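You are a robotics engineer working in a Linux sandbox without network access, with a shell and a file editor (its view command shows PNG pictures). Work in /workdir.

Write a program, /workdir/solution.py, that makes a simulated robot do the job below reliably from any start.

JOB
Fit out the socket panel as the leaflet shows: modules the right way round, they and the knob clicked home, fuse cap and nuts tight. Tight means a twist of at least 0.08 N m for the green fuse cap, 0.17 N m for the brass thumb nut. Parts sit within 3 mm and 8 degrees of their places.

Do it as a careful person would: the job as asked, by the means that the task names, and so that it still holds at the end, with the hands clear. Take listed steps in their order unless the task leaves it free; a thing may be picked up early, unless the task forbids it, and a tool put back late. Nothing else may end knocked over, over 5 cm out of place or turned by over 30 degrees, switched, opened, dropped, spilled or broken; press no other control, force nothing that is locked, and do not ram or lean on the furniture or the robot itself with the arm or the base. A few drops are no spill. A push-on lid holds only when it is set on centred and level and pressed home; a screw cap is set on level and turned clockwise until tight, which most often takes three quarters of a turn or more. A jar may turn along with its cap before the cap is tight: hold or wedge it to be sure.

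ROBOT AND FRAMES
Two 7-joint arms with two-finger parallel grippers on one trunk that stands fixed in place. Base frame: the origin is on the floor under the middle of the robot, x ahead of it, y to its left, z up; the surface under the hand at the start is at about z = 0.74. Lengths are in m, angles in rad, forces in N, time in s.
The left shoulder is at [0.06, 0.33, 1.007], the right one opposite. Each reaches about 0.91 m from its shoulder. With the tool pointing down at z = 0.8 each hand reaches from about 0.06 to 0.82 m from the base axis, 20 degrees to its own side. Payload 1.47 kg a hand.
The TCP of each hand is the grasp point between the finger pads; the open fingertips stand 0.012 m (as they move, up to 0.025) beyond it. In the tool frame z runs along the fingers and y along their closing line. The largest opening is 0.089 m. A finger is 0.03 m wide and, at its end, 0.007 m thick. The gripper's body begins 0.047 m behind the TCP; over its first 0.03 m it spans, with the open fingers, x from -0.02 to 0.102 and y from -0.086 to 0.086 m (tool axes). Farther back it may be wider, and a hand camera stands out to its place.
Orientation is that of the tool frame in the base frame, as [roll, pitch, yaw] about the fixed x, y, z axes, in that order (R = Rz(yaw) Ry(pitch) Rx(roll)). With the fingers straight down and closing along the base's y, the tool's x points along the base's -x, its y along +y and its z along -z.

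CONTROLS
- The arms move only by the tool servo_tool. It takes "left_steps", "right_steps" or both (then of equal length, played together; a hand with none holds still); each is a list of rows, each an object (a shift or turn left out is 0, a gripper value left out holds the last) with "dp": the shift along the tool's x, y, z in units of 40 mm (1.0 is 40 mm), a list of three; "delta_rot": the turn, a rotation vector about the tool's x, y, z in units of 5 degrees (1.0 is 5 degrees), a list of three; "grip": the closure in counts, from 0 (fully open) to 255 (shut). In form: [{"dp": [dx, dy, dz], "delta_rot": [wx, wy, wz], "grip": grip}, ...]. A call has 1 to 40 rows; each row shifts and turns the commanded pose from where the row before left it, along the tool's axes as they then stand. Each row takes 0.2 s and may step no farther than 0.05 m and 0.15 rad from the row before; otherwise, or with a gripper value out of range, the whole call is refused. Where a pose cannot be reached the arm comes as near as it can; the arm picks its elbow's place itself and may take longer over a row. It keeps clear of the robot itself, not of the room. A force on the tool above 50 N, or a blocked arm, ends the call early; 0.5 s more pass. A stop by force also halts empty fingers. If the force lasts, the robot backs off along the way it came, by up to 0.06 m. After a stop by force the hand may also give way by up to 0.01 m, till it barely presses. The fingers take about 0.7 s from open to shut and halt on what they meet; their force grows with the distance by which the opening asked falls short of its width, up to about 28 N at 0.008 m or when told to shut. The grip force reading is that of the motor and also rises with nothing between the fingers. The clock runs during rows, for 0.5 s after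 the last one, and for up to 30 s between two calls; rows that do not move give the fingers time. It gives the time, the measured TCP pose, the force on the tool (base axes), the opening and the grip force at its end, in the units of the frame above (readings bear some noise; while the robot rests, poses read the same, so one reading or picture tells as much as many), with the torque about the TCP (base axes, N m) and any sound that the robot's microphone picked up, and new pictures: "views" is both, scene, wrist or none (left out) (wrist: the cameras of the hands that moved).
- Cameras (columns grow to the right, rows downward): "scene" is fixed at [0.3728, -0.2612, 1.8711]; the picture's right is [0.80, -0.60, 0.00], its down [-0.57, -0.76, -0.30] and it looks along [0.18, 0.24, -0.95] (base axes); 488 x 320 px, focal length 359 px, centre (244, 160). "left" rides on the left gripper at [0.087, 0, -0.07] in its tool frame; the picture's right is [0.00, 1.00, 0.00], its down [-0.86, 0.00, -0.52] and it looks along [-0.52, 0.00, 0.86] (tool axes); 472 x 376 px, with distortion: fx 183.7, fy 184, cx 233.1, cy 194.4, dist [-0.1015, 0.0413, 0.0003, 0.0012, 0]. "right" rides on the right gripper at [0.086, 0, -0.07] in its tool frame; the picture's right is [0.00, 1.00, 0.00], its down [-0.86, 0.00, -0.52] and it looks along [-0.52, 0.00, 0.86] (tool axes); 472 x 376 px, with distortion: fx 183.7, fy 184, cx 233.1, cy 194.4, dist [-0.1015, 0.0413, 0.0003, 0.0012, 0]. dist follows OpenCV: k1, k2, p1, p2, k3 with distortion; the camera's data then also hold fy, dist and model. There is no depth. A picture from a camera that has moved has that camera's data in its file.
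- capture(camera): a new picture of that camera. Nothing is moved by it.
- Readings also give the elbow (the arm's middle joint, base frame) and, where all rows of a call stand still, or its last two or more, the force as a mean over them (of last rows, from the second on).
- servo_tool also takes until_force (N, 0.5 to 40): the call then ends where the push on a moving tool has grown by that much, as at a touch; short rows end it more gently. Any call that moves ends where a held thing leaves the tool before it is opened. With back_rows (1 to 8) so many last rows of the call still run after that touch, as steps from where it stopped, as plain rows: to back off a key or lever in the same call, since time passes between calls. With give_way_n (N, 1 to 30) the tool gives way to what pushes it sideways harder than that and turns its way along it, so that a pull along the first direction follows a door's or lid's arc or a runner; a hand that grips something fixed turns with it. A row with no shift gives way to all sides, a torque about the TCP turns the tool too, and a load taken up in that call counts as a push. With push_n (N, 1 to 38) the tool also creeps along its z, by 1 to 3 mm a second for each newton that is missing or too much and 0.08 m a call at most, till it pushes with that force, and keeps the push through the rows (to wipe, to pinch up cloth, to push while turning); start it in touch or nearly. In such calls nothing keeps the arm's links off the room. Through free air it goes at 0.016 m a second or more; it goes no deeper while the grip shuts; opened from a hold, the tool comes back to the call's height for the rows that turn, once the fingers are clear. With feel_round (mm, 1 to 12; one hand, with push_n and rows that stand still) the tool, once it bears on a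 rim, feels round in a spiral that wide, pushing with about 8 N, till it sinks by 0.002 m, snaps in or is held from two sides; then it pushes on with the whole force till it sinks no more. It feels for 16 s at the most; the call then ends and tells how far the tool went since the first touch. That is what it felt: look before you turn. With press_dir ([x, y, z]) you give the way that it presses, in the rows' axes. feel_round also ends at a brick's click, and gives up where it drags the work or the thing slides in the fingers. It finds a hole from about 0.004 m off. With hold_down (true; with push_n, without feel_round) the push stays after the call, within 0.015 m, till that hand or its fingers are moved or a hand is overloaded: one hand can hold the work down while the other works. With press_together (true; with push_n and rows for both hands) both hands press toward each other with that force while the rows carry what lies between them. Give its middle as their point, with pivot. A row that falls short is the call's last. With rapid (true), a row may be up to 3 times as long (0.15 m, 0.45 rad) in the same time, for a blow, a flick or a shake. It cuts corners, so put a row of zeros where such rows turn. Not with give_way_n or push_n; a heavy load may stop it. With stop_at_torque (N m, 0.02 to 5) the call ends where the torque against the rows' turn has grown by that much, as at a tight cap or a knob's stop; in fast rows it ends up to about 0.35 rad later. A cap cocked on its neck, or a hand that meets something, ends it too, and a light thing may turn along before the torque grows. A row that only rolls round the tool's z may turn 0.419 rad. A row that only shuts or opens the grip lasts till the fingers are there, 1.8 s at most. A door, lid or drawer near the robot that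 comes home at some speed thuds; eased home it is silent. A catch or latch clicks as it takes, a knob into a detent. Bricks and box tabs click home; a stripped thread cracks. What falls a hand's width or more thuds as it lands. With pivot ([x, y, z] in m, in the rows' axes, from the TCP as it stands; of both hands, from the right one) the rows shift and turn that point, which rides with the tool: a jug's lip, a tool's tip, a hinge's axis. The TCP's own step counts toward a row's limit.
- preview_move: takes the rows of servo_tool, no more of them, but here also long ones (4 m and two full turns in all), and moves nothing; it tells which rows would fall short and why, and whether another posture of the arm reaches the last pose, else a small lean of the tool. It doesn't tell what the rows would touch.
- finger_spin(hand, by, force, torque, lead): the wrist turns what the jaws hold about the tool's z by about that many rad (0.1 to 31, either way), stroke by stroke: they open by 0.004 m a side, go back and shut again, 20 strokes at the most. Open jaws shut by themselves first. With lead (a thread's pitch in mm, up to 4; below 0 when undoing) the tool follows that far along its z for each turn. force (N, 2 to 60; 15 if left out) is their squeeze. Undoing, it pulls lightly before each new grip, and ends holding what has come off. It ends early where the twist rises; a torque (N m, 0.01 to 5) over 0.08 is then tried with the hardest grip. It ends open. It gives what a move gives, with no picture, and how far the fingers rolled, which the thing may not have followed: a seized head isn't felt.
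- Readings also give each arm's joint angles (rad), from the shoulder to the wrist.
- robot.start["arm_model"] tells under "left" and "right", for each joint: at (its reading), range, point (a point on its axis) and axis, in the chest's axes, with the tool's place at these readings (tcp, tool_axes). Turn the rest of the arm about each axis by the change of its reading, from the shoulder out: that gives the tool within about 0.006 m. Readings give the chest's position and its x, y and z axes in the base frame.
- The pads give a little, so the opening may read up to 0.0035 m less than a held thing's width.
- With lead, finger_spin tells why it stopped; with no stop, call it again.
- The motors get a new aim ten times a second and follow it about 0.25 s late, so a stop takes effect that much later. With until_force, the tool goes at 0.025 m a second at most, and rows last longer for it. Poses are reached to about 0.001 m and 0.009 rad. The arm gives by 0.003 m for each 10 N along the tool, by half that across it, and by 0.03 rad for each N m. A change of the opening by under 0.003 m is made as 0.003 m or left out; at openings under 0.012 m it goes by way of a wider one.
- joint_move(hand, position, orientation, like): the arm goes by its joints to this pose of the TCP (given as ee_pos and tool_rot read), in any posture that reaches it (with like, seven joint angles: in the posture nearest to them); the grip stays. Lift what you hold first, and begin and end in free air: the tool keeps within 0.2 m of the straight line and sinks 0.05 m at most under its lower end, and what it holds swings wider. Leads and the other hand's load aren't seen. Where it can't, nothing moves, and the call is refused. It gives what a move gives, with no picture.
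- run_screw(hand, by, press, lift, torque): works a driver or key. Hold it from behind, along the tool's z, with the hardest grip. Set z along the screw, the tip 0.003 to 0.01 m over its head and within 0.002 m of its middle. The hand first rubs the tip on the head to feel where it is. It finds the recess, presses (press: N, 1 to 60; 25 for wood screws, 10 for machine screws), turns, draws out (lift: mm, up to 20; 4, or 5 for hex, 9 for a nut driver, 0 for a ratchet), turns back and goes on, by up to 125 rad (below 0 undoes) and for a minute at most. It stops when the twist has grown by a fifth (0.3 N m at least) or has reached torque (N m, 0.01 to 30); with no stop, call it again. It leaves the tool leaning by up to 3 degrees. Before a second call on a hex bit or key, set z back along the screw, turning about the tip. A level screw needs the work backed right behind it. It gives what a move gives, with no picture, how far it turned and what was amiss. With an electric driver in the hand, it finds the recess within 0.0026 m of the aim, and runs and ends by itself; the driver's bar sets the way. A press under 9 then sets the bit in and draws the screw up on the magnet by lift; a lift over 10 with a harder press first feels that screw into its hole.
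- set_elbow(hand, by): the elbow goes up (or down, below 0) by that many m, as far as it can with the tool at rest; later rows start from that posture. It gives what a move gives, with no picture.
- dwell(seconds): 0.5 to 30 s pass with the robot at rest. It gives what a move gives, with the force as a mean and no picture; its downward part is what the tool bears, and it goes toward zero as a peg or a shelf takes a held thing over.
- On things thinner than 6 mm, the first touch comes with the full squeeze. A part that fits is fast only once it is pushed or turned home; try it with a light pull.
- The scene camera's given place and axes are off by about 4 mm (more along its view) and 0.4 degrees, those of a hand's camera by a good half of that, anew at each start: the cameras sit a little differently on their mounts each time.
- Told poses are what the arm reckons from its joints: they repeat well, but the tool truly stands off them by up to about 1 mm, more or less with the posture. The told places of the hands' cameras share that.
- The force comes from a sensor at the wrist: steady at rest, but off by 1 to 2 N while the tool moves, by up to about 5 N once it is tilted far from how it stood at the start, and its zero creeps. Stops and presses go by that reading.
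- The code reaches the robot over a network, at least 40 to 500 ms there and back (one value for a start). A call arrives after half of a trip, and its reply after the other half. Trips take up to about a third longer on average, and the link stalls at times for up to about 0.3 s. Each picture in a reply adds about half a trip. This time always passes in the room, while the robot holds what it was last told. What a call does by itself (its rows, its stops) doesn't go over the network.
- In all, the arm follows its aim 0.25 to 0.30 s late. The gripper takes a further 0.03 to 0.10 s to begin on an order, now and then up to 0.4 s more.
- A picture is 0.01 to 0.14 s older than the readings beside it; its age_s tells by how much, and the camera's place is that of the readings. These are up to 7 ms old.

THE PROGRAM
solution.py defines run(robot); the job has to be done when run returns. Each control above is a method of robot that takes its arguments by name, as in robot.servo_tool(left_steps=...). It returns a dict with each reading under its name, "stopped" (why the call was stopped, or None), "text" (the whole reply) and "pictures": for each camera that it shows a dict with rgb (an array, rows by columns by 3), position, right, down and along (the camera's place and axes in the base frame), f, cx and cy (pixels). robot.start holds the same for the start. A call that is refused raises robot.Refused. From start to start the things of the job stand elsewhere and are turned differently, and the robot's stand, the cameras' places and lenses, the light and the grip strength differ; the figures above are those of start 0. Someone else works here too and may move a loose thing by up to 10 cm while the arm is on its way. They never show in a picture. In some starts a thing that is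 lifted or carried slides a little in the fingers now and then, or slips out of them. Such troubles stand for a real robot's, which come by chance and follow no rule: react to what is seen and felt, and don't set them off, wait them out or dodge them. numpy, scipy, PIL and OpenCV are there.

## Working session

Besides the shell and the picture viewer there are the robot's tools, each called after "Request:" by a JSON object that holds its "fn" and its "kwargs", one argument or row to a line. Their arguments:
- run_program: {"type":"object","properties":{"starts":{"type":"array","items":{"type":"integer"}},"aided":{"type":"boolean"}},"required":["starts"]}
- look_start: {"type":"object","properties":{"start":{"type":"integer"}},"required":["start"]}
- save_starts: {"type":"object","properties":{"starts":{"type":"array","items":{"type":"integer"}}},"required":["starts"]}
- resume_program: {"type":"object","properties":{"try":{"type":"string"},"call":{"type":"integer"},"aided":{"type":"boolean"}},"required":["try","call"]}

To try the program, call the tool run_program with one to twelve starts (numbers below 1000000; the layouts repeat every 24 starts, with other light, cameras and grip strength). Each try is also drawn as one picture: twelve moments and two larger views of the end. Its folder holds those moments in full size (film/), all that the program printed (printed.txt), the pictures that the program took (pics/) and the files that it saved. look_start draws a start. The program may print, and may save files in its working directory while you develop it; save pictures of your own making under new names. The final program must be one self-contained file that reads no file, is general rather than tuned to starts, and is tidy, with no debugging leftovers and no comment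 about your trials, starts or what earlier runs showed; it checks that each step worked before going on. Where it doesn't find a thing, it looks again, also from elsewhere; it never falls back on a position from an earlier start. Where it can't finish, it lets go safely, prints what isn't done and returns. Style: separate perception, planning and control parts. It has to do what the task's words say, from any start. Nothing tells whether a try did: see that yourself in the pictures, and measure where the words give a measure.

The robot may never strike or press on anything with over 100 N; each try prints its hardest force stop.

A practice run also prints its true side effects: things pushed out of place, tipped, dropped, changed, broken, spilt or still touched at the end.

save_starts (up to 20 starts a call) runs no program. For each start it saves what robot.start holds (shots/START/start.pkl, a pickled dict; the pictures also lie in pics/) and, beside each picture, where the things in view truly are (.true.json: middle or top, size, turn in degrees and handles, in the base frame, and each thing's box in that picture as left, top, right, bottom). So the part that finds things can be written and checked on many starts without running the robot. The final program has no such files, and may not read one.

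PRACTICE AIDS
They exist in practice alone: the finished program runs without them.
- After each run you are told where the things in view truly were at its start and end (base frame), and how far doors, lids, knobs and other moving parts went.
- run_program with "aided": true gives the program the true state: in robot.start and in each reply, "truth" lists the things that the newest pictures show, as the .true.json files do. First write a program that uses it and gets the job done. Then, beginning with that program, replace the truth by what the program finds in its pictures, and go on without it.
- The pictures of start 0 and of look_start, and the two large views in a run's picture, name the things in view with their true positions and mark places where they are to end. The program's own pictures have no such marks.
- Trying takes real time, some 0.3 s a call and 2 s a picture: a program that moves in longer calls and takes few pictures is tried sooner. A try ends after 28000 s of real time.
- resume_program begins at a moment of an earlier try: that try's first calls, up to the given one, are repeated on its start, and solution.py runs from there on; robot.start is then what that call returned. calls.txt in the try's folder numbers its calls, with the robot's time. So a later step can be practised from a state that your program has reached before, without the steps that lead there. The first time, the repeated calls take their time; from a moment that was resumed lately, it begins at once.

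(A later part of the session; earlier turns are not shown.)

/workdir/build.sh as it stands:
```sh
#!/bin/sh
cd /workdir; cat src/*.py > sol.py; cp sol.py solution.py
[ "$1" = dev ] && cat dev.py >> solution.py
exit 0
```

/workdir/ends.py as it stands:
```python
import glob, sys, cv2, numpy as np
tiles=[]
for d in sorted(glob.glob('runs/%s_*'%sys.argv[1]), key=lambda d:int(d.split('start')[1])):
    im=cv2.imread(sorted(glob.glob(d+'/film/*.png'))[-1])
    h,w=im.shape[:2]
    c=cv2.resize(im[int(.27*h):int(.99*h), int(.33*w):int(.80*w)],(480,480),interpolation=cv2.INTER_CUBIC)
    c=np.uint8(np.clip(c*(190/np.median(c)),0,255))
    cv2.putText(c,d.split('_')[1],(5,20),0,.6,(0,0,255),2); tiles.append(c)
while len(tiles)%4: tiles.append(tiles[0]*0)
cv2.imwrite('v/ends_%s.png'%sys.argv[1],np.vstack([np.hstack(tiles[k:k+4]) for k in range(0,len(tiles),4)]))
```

View /workdir/runs/033_start74/film.png

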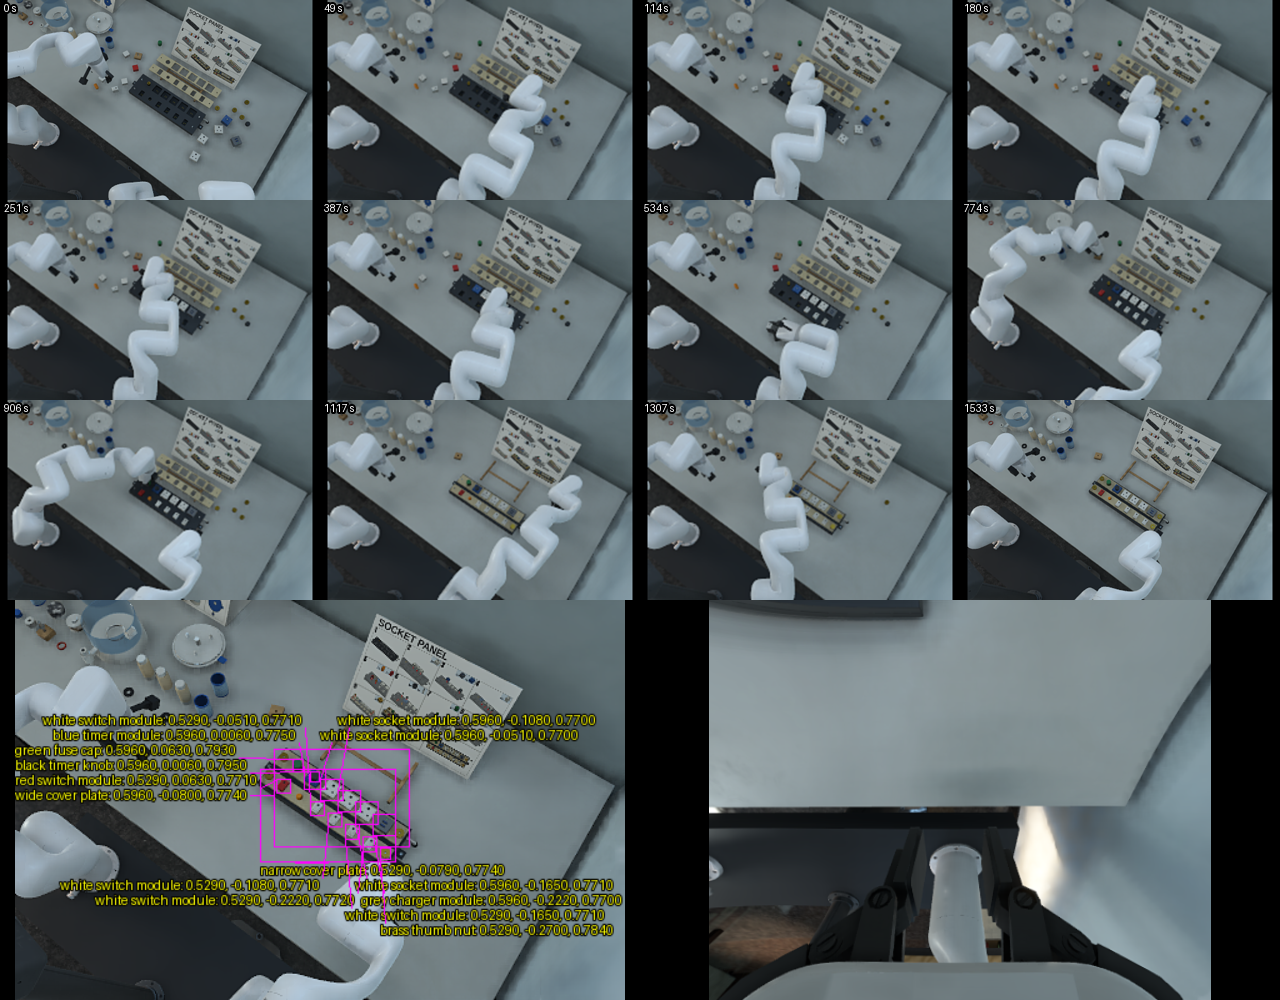

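Request:
{"fn": "run_program", "kwargs": {
  "starts": [80,81,82,83,84,85,86,87]
}}

```text
start 80: the program ran to its end; ended at 1757 s after 978 calls; force stops 0; side effects: none; picture: runs/034_start80/film.png
truly, at the start (base frame, m): narrow cover plate middle [0.693, 0.073, 0.756], turned -89.0 degrees; wide cover plate middle [0.773, 0.075, 0.756], turned -89.0 degrees; white socket module middle [0.539, -0.303, 0.756], turned 104.0 degrees; white socket module middle [0.43, -0.395, 0.756], turned -49.0 degrees; white socket module middle [0.554, -0.21, 0.756], turned -104.0 degrees; grey charger module middle [0.624, -0.38, 0.756], turned 179.0 degrees; blue timer module middle [0.662, -0.246, 0.761], turned -79.0 degrees; white switch module middle [0.523, 0.374, 0.757], turned -79.0 degrees; white switch module middle [0.458, 0.455, 0.751], turned -177.0 degrees; white switch module middle [0.586, 0.323, 0.751], turned -83.0 degrees; white switch module middle [0.668, 0.458, 0.751], turned -81.0 degrees; red switch module middle [0.676, 0.357, 0.757], turned -78.0 degrees; amber pilot light middle [0.579, 0.402, 0.749], turned -74.0 degrees; black timer knob middle [0.686, -0.319, 0.748], turned 81.0 degrees; green fuse cap middle [0.789, 0.422, 0.754], turned -41.0 degrees; brass thumb nut middle [0.711, -0.185, 0.746], turned 31.0 degrees
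truly, at the end (base frame, m): narrow cover plate middle [0.529, 0.07, 0.774], turned -90.0 degrees; wide cover plate middle [0.596, 0.07, 0.774], turned -90.0 degrees; white socket module middle [0.596, 0.041, 0.77], turned -90.0 degrees; white socket module middle [0.596, -0.016, 0.77], turned -90.0 degrees; white socket module middle [0.596, 0.098, 0.77], turned -90.0 degrees; grey charger module middle [0.596, -0.073, 0.77], turned -90.0 degrees; blue timer module middle [0.596, 0.156, 0.775], turned -90.0 degrees; white switch module middle [0.529, -0.015, 0.771], turned -90.0 degrees; white switch module middle [0.529, 0.042, 0.771], turned -90.0 degrees; white switch module middle [0.529, -0.072, 0.771], turned -90.0 degrees; white switch module middle [0.529, 0.099, 0.771], turned -90.0 degrees; red switch module middle [0.529, 0.213, 0.771], turned -90.0 degrees; amber pilot light middle [0.529, 0.155, 0.772], turned 106.0 degrees; black timer knob middle [0.596, 0.156, 0.795], turned 153.0 degrees; green fuse cap middle [0.596, 0.212, 0.793], turned -78.0 degrees; brass thumb nut middle [0.529, -0.12, 0.784], turned 36.0 degrees
Trying again: the right arm was stopped (right hand): the held thing left the tool.
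Trying again: the white switch is not where it was.
Trying again: the left arm was stopped (left hand): the held thing left the tool.
Trying again: the left arm was stopped (left hand): the held thing left the tool.
The panel is fitted out.

start 81: the program ran to its end; ended at 1500 s after 793 calls; force stops 1, the hardest at 50 N; side effects: none; picture: runs/034_start81/film.png
truly, at the start (base frame, m): narrow cover plate middle [0.709, -0.046, 0.756], turned -89.0 degrees; wide cover plate middle [0.789, -0.044, 0.756], turned -89.0 degrees; white socket module middle [0.539, -0.33, 0.756], turned -100.0 degrees; white socket module middle [0.469, -0.368, 0.756], turned 41.0 degrees; white socket module middle [0.61, -0.315, 0.756], turned -74.0 degrees; grey charger module middle [0.622, -0.413, 0.756], turned 36.0 degrees; blue timer module middle [0.679, -0.323, 0.761], turned -80.0 degrees; white switch module middle [0.434, 0.234, 0.757], turned -96.0 degrees; white switch module middle [0.472, 0.342, 0.757], turned -103.0 degrees; white switch module middle [0.612, 0.199, 0.751], turned 162.0 degrees; white switch module middle [0.483, 0.279, 0.757], turned -103.0 degrees; red switch module middle [0.573, 0.247, 0.757], turned -85.0 degrees; amber pilot light middle [0.442, 0.072, 0.749], turned -37.0 degrees; black timer knob middle [0.781, -0.426, 0.748], turned -10.0 degrees; green fuse cap middle [0.715, 0.398, 0.754], turned 44.0 degrees; brass thumb nut middle [0.751, -0.288, 0.746], turned 89.0 degrees
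truly, at the end (base frame, m): narrow cover plate middle [0.529, -0.03, 0.774], turned -90.0 degrees; wide cover plate middle [0.596, -0.03, 0.774], turned -90.0 degrees; white socket module middle [0.596, -0.002, 0.77], turned -90.0 degrees; white socket module middle [0.596, -0.059, 0.77], turned -90.0 degrees; white socket module middle [0.596, -0.116, 0.77], turned -90.0 degrees; grey charger module middle [0.596, -0.173, 0.77], turned -90.0 degrees; blue timer module middle [0.596, 0.056, 0.775], turned -90.0 degrees; white switch module middle [0.529, -0.172, 0.771], turned -90.0 degrees; white switch module middle [0.529, -0.001, 0.771], turned -90.0 degrees; white switch module middle [0.529, -0.115, 0.771], turned -90.0 degrees; white switch module middle [0.529, -0.058, 0.771], turned -90.0 degrees; red switch module middle [0.529, 0.113, 0.771], turned -90.0 degrees; amber pilot light middle [0.529, 0.056, 0.77], turned -44.0 degrees; black timer knob middle [0.596, 0.056, 0.795], turned 47.0 degrees; green fuse cap middle [0.596, 0.113, 0.793], turned 82.0 degrees; brass thumb nut middle [0.529, -0.22, 0.784], turned 96.0 degrees
The panel is fitted out.

start 82: the program ran to its end; ended at 1442 s after 844 calls; force stops 0; side effects: none; picture: runs/034_start82/film.png
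truly, at the start (base frame, m): white cartridge fuse middle [0.679, 0.379, 0.76], turned 77.0 degrees; narrow cover plate middle [0.714, 0.064, 0.756], turned -91.0 degrees; wide cover plate middle [0.794, 0.063, 0.756], turned -91.0 degrees; white socket module middle [0.446, -0.197, 0.756], turned -122.0 degrees; white socket module middle [0.478, -0.273, 0.756], turned -116.0 degrees; white socket module middle [0.593, -0.301, 0.756], turned -108.0 degrees; grey charger module middle [0.524, -0.409, 0.756], turned 149.0 degrees; blue timer module middle [0.688, -0.294, 0.761], turned 26.0 degrees; white switch module middle [0.404, 0.209, 0.751], turned 61.0 degrees; white switch module middle [0.403, 0.357, 0.751], turned 43.0 degrees; white switch module middle [0.604, 0.281, 0.751], turned -80.0 degrees; white switch module middle [0.596, 0.395, 0.757], turned -74.0 degrees; red switch module middle [0.681, 0.3, 0.757], turned -94.0 degrees; amber pilot light middle [0.442, 0.277, 0.749], turned 174.0 degrees; black timer knob middle [0.688, -0.446, 0.748], turned 155.0 degrees; green fuse cap middle [0.868, 0.304, 0.754], turned -161.0 degrees
truly, at the end (base frame, m): narrow cover plate middle [0.529, 0.02, 0.774], turned -90.0 degrees; wide cover plate middle [0.596, 0.021, 0.774], turned -90.0 degrees; white socket module middle [0.596, 0.049, 0.77], turned -90.0 degrees; white socket module middle [0.596, -0.008, 0.77], turned -89.0 degrees; white socket module middle [0.596, -0.065, 0.77], turned -90.0 degrees; grey charger module middle [0.596, -0.122, 0.77], turned -90.0 degrees; blue timer module middle [0.596, 0.106, 0.775], turned -90.0 degrees; white switch module middle [0.529, -0.122, 0.771], turned -90.0 degrees; white switch module middle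 [0.529, -0.008, 0.771], turned -90.0 degrees; white switch module middle [0.529, -0.065, 0.771], turned -89.0 degrees; white switch module middle [0.529, 0.049, 0.771], turned -91.0 degrees; red switch module middle [0.529, 0.163, 0.771], turned -90.0 degrees; amber pilot light middle [0.529, 0.106, 0.771], turned -74.0 degrees; black timer knob middle [0.596, 0.106, 0.795], turned -147.0 degrees; green fuse cap middle [0.596, 0.163, 0.793], turned 130.0 degrees; brass thumb nut middle [0.529, -0.17, 0.784], turned 1.0 degrees
The panel is fitted out.

start 83: the program ran to its end; ended at 1843 s after 994 calls; force stops 0; side effects: none; picture: runs/034_start83/film.png
truly, at the start (base frame, m): white cartridge fuse middle [0.704, 0.341, 0.76], turned 64.0 degrees; narrow cover plate middle [0.7, 0.02, 0.756], turned -90.0 degrees; wide cover plate middle [0.78, 0.02, 0.756], turned -90.0 degrees; white socket module middle [0.461, -0.267, 0.756], turned -107.0 degrees; white socket module middle [0.426, -0.341, 0.756], turned -132.0 degrees; white socket module middle [0.574, -0.268, 0.756], turned -40.0 degrees; grey charger module middle [0.631, -0.361, 0.756], turned -103.0 degrees; blue timer module middle [0.675, -0.27, 0.761], turned -87.0 degrees; white switch module middle [0.433, 0.241, 0.757], turned -55.0 degrees; white switch module middle [0.38, 0.358, 0.757], turned -94.0 degrees; white switch module middle [0.544, 0.27, 0.751], turned -173.0 degrees; white switch module middle [0.592, 0.379, 0.751], turned 174.0 degrees; red switch module middle [0.673, 0.275, 0.751], turned -107.0 degrees; amber pilot light middle [0.39, 0.04, 0.749], turned 143.0 degrees; black timer knob middle [0.761, -0.352, 0.748], turned 5.0 degrees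; green fuse cap middle [0.726, 0.452, 0.754], turned 178.0 degrees
truly, at the end (base frame, m): narrow cover plate middle [0.529, 0.02, 0.774], turned -90.0 degrees; wide cover plate middle [0.596, 0.02, 0.774], turned -90.0 degrees; white socket module middle [0.596, 0.048, 0.77], turned -90.0 degrees; white socket module middle [0.596, -0.066, 0.77], turned -90.0 degrees; white socket module middle [0.596, -0.009, 0.77], turned -90.0 degrees; grey charger module middle [0.596, -0.123, 0.77], turned -90.0 degrees; blue timer module middle [0.596, 0.105, 0.775], turned -90.0 degrees; white switch module middle [0.529, -0.008, 0.771], turned -90.0 degrees; white switch module middle [0.529, -0.066, 0.771], turned -90.0 degrees; white switch module middle [0.529, 0.049, 0.772], turned -90.0 degrees; red switch module middle [0.529, 0.163, 0.771], turned -90.0 degrees; amber pilot light middle [0.529, 0.106, 0.772], turned -23.0 degrees; black timer knob middle [0.596, 0.105, 0.795], turned 55.0 degrees; green fuse cap middle [0.596, 0.163, 0.793], turned -144.0 degrees; brass thumb nut middle [0.529, 0.21, 0.784], turned 74.0 degrees; brass thumb nut middle [0.596, -0.17, 0.784], turned 83.0 degrees
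Trying again: the right arm was stopped (right hand): the held thing left the tool.
Trying again: the left arm was stopped (left hand): the held thing left the tool.
Trying again: the left arm was stopped (left hand): the held thing left the tool.
Trying again: the right arm was stopped (right hand): the held thing left the tool.
The panel is fitted out.

start 84: the program ran to its end; ended at 1537 s after 881 calls; force stops 0; side effects: none; picture: runs/034_start84/film.png
truly, at the start (base frame, m): white cartridge fuse middle [0.721, 0.336, 0.76], turned 71.0 degrees; narrow cover plate middle [0.704, 0.044, 0.756], turned -87.0 degrees; wide cover plate middle [0.784, 0.048, 0.756], turned -87.0 degrees; white socket module middle [0.448, -0.198, 0.756], turned -94.0 degrees; white socket module middle [0.49, -0.339, 0.756], turned -81.0 degrees; white socket module middle [0.581, -0.278, 0.756], turned -86.0 degrees; grey charger module middle [0.618, -0.357, 0.756], turned -114.0 degrees; blue timer module middle [0.69, -0.291, 0.761], turned -68.0 degrees; white switch module middle [0.577, 0.29, 0.757], turned -88.0 degrees; white switch module middle [0.482, 0.353, 0.757], turned -73.0 degrees; white switch module middle [0.634, 0.251, 0.751], turned -92.0 degrees; white switch module middle [0.6, 0.348, 0.757], turned -111.0 degrees; red switch module middle [0.656, 0.349, 0.757], turned -104.0 degrees; amber pilot light middle [0.563, 0.423, 0.749], turned -100.0 degrees; black timer knob middle [0.717, -0.369, 0.748], turned 1.0 degrees; green fuse cap middle [0.811, 0.292, 0.754], turned 0.0 degrees
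truly, at the end (base frame, m): narrow cover plate middle [0.529, 0.02, 0.774], turned -90.0 degrees; wide cover plate middle [0.597, 0.02, 0.774], turned -90.0 degrees; white socket module middle [0.596, 0.048, 0.77], turned -90.0 degrees; white socket module middle [0.596, -0.066, 0.77], turned -90.0 degrees; white socket module middle [0.596, -0.009, 0.77], turned -90.0 degrees; grey charger module middle [0.596, -0.123, 0.77], turned -90.0 degrees; blue timer module middle [0.596, 0.105, 0.775], turned -90.0 degrees; white switch module middle [0.529, -0.008, 0.771], turned -90.0 degrees; white switch module middle [0.529, -0.065, 0.771], turned -90.0 degrees; white switch module middle [0.529, -0.123, 0.771], turned -90.0 degrees; white switch module middle [0.529, 0.049, 0.771], turned -90.0 degrees; red switch module middle [0.529, 0.163, 0.771], turned -90.0 degrees; amber pilot light middle [0.529, 0.106, 0.771], turned 90.0 degrees; black timer knob middle [0.596, 0.105, 0.795], turned 47.0 degrees; green fuse cap middle [0.596, 0.162, 0.793], turned 36.0 degrees; brass thumb nut middle [0.529, -0.17, 0.784], turned 126.0 degrees
Trying again: the white switch is not where it was.
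Trying again: the narrow plate is not where it was.
The panel is fitted out.

start 85: the program ran to its end; ended at 1608 s after 802 calls; force stops 1, the hardest at 50 N; side effects: none; picture: runs/034_start85/film.png
truly, at the start (base frame, m): white cartridge fuse middle [0.755, 0.297, 0.76], turned 90.0 degrees; narrow cover plate middle [0.7, 0.02, 0.756], turned -90.0 degrees; wide cover plate middle [0.78, 0.02, 0.756], turned -90.0 degrees; white socket module middle [0.452, -0.213, 0.756], turned -75.0 degrees; white socket module middle [0.507, -0.325, 0.756], turned -119.0 degrees; white socket module middle [0.574, -0.276, 0.756], turned -88.0 degrees; grey charger module middle [0.706, -0.468, 0.756], turned 88.0 degrees; blue timer module middle [0.674, -0.26, 0.761], turned -46.0 degrees; white switch module middle [0.446, 0.246, 0.757], turned -55.0 degrees; white switch module middle [0.529, 0.409, 0.751], turned 114.0 degrees; white switch module middle [0.506, 0.311, 0.757], turned -92.0 degrees; white switch module middle [0.455, 0.296, 0.757], turned -86.0 degrees; red switch module middle [0.677, 0.286, 0.751], turned -141.0 degrees; amber pilot light middle [0.553, 0.355, 0.749], turned -161.0 degrees; black timer knob middle [0.652, -0.338, 0.748], turned 115.0 degrees; green fuse cap middle [0.658, 0.367, 0.754], turned 116.0 degrees
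truly, at the end (base frame, m): narrow cover plate middle [0.529, 0.02, 0.774], turned -90.0 degrees; wide cover plate middle [0.596, 0.021, 0.774], turned -90.0 degrees; white socket module middle [0.596, 0.049, 0.77], turned -90.0 degrees; white socket module middle [0.596, -0.065, 0.77], turned -90.0 degrees; white socket module middle [0.596, -0.008, 0.77], turned -90.0 degrees; grey charger module middle [0.596, -0.122, 0.77], turned -89.0 degrees; blue timer module middle [0.596, 0.106, 0.775], turned -90.0 degrees; white switch module middle [0.529, -0.122, 0.771], turned -90.0 degrees; white switch module middle [0.529, 0.049, 0.772], turned -90.0 degrees; white switch module middle [0.529, -0.008, 0.771], turned -90.0 degrees; white switch module middle [0.529, -0.065, 0.771], turned -90.0 degrees; red switch module middle [0.529, 0.163, 0.771], turned -90.0 degrees; amber pilot light middle [0.529, 0.105, 0.771], turned -70.0 degrees; black timer knob middle [0.595, 0.105, 0.796], turned 157.0 degrees; green fuse cap middle [0.596, 0.163, 0.793], turned 107.0 degrees; brass thumb nut middle [0.596, -0.17, 0.784], turned 160.0 degrees
The panel is fitted out.

start 86: the program ran to its end; ended at 1611 s after 880 calls; force stops 0; side effects: none; picture: runs/034_start86/film.png
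truly, at the start (base frame, m): white cartridge fuse middle [0.718, 0.273, 0.76], turned 83.0 degrees; narrow cover plate middle [0.701, 0.026, 0.756], turned -91.0 degrees; wide cover plate middle [0.781, 0.024, 0.756], turned -91.0 degrees; white socket module middle [0.435, -0.157, 0.756], turned -84.0 degrees; white socket module middle [0.491, -0.258, 0.756], turned -66.0 degrees; white socket module middle [0.582, -0.272, 0.756], turned -85.0 degrees; grey charger module middle [0.608, -0.344, 0.756], turned -87.0 degrees; blue timer module middle [0.671, -0.266, 0.761], turned -103.0 degrees; white switch module middle [0.417, 0.277, 0.757], turned -98.0 degrees; white switch module middle [0.499, 0.392, 0.751], turned -61.0 degrees; white switch module middle [0.483, 0.269, 0.757], turned -78.0 degrees; white switch module middle [0.577, 0.312, 0.751], turned -103.0 degrees; red switch module middle [0.642, 0.303, 0.751], turned -160.0 degrees; amber pilot light middle [0.421, 0.088, 0.749], turned 90.0 degrees; black timer knob middle [0.733, -0.383, 0.748], turned 69.0 degrees; green fuse cap middle [0.768, 0.431, 0.754], turned -106.0 degrees
truly, at the end (base frame, m): narrow cover plate middle [0.529, 0.02, 0.774], turned -90.0 degrees; wide cover plate middle [0.596, 0.02, 0.774], turned -90.0 degrees; white socket module middle [0.596, 0.048, 0.77], turned -90.0 degrees; white socket module middle [0.596, -0.009, 0.77], turned -90.0 degrees; white socket module middle [0.596, -0.066, 0.77], turned -89.0 degrees; grey charger module middle [0.596, -0.122, 0.77], turned -90.0 degrees; blue timer module middle [0.596, 0.105, 0.775], turned -90.0 degrees; white switch module middle [0.529, -0.122, 0.772], turned -90.0 degrees; white switch module middle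 [0.529, 0.048, 0.771], turned -90.0 degrees; white switch module middle [0.529, -0.065, 0.771], turned -90.0 degrees; white switch module middle [0.529, -0.009, 0.771], turned -90.0 degrees; red switch module middle [0.529, 0.163, 0.771], turned -90.0 degrees; amber pilot light middle [0.528, 0.106, 0.77], turned 98.0 degrees; black timer knob middle [0.596, 0.105, 0.795], turned 120.0 degrees; green fuse cap middle [0.596, 0.163, 0.793], turned -129.0 degrees; brass thumb nut middle [0.529, -0.17, 0.784], turned -82.0 degrees
Trying again: something lies where the white switch was to be put down.
Trying again: the thumb nut is not where it was.
Trying again: the right arm was stopped in row 5 (right hand): the held thing left the tool.
Trying again: the right arm was stopped in row 2 (right hand): the held thing left the tool.
The panel is fitted out.

start 87: the program ran to its end; ended at 1633 s after 823 calls; force stops 0; side effects: none; picture: runs/034_start87/film.png
truly, at the start (base frame, m): white cartridge fuse middle [0.724, 0.352, 0.76], turned 90.0 degrees; narrow cover plate middle [0.705, 0.019, 0.756], turned -90.0 degrees; wide cover plate middle [0.785, 0.019, 0.756], turned -90.0 degrees; white socket module middle [0.445, -0.174, 0.756], turned -101.0 degrees; white socket module middle [0.387, -0.331, 0.756], turned -129.0 degrees; white socket module middle [0.473, -0.244, 0.756], turned -96.0 degrees; grey charger module middle [0.636, -0.419, 0.756], turned -158.0 degrees; blue timer module middle [0.689, -0.24, 0.761], turned -86.0 degrees; white switch module middle [0.504, 0.281, 0.757], turned -123.0 degrees; white switch module middle [0.401, 0.354, 0.751], turned -96.0 degrees; white switch module middle [0.667,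 0.331, 0.757], turned -98.0 degrees; white switch module middle [0.507, 0.368, 0.757], turned -60.0 degrees; red switch module middle [0.667, 0.274, 0.751], turned -143.0 degrees; amber pilot light middle [0.359, 0.039, 0.749], turned 176.0 degrees; black timer knob middle [0.74, -0.361, 0.748], turned 161.0 degrees; green fuse cap middle [0.619, 0.402, 0.754], turned 20.0 degrees
truly, at the end (base frame, m): narrow cover plate middle [0.529, 0.02, 0.774], turned -90.0 degrees; wide cover plate middle [0.596, 0.02, 0.774], turned -90.0 degrees; white socket module middle [0.596, 0.048, 0.77], turned -90.0 degrees; white socket module middle [0.596, -0.066, 0.77], turned -90.0 degrees; white socket module middle [0.596, -0.009, 0.77], turned -90.0 degrees; grey charger module middle [0.596, -0.123, 0.77], turned -90.0 degrees; blue timer module middle [0.596, 0.105, 0.775], turned -90.0 degrees; white switch module middle [0.529, -0.122, 0.771], turned -90.0 degrees; white switch module middle [0.529, -0.065, 0.771], turned -90.0 degrees; white switch module middle [0.529, 0.049, 0.771], turned -90.0 degrees; white switch module middle [0.529, -0.008, 0.771], turned -89.0 degrees; red switch module middle [0.529, 0.163, 0.771], turned -90.0 degrees; amber pilot light middle [0.529, 0.106, 0.771], turned -59.0 degrees; black timer knob middle [0.596, 0.105, 0.795], turned -150.0 degrees; green fuse cap middle [0.596, 0.162, 0.793], turned 57.0 degrees; brass thumb nut middle [0.529, -0.17, 0.784], turned 83.0 degrees
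Trying again: the fingers did not close on the socket as planned.
Trying again: the left arm was stopped (left hand): the held thing left the tool.
Trying again: the right arm was stopped (right hand): the held thing left the tool.
The panel is fitted out.
```

```bash
cd /workdir && md5sum solution.py && python3 ends.py 034 && ls runs/034_start83/pics | grep png | tail -14 | tr '\n' ' '
```

```text
c11b21c0506b5da9a61426feaafe717a  solution.py
781_right.png 783_right.png 786_right.png 797_right.png 835_right.png 850_right.png 857_right.png 870_right.png 909_right.png 925_right.png 933_left.png 944_left.png 983_right.png 999_right.png 
```

View /workdir/v/ends_034.png

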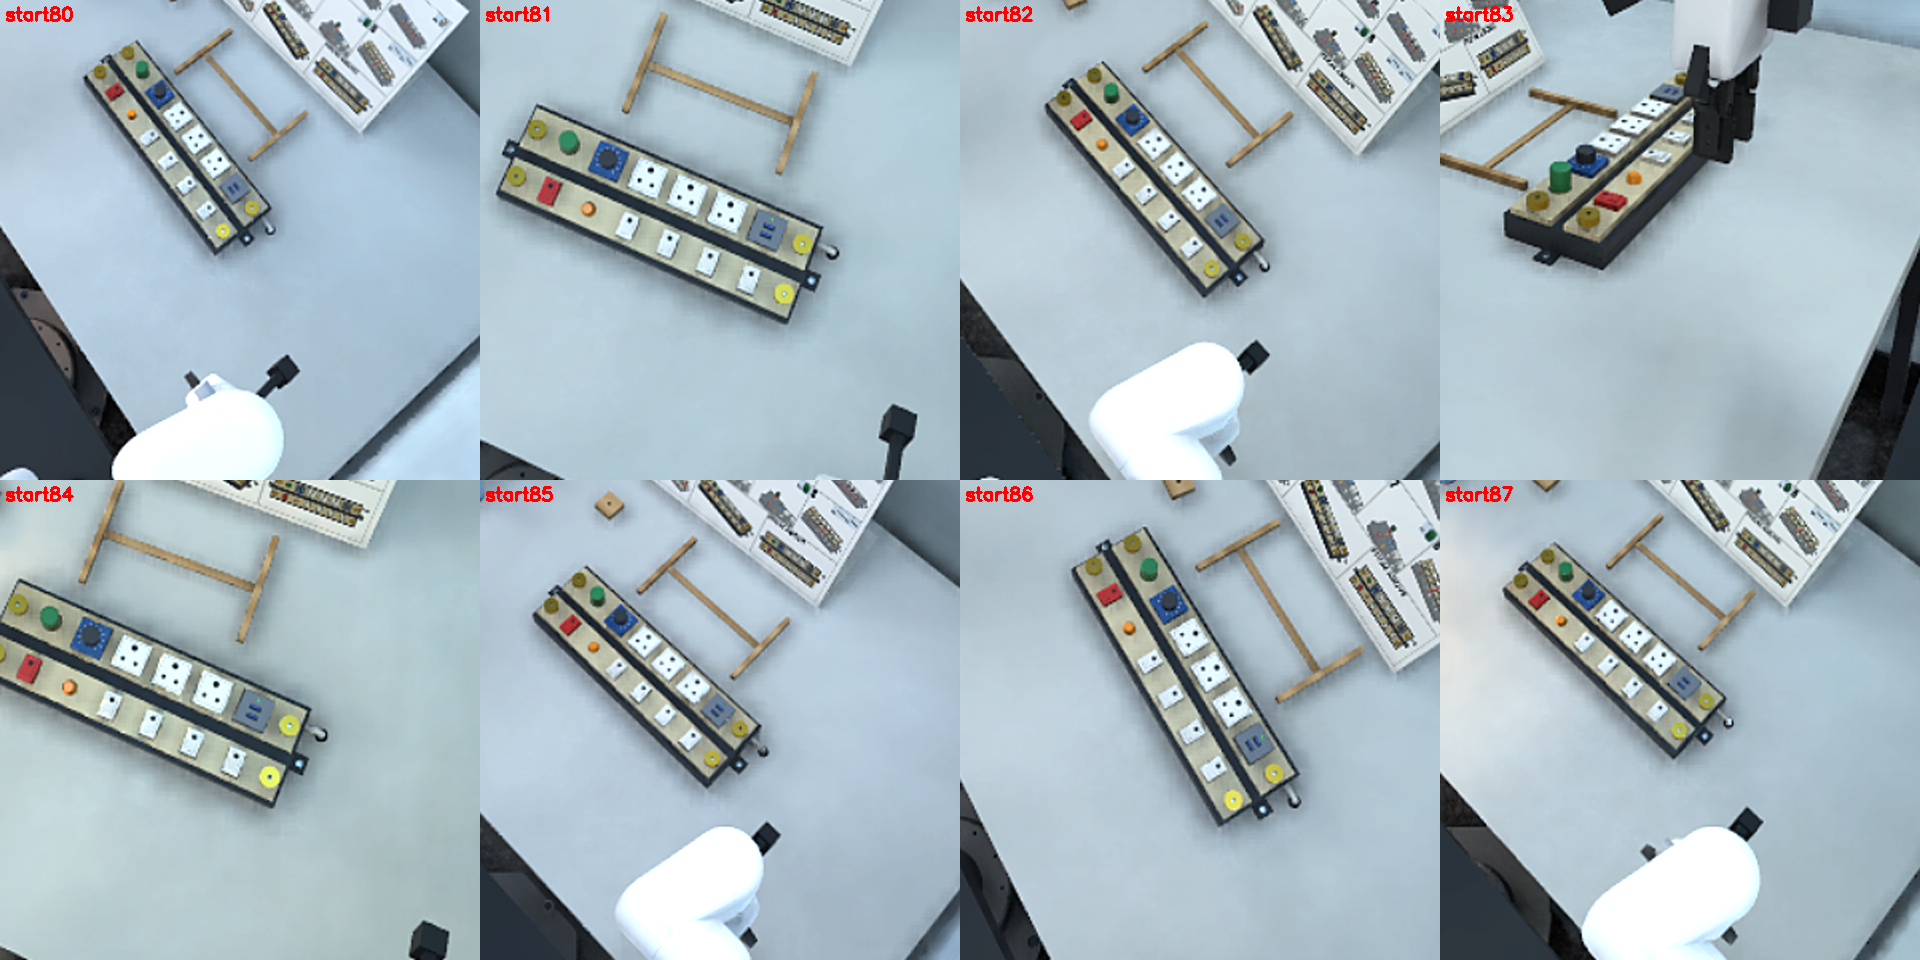

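```bash
cd /workdir && python3 - <<'EOF'
import cv2, numpy as np
t=[]
for n in ("870_right","909_right","925_right","983_right","999_right","944_left"):
    im=cv2.imread(f"runs/034_start83/pics/{n}.png"); im=np.uint8(np.clip(im*(170/np.percentile(im,70)),0,255))
    im=cv2.resize(im,None,fx=1.4,fy=1.4,interpolation=cv2.INTER_CUBIC); cv2.putText(im,n,(5,20),0,.6,(0,0,255),2); t.append(im)
cv2.imwrite("v/s83.png",np.vstack([np.hstack(t[:3]),np.hstack(t[3:])]))
EOF
tail -3 runs/034_start83/calls.txt; cat res.py | head -30
```

```text
992 1838.6 s servo_tool
993 1839.9 s servo_tool
994 1842.8 s joint_move
# res.py RUN k : builds a dev solution that resumes before seat k
import sys,glob,base64,os
os.system('./build.sh dev')
f=sorted(glob.glob('runs/%s/state%02d_*.bin'%(sys.argv[1],int(sys.argv[2]))))[0];n=int(f.split('_')[-1][:-4])
open('solution.py','a').write('\n_resume(%r,%d)\n'%(base64.b64encode(open(f,'rb').read()).decode(),n)+''.join(a+'\n' for a in sys.argv[3:]))
print('resume try',sys.argv[1],'call',n,os.path.getsize('solution.py'))
```

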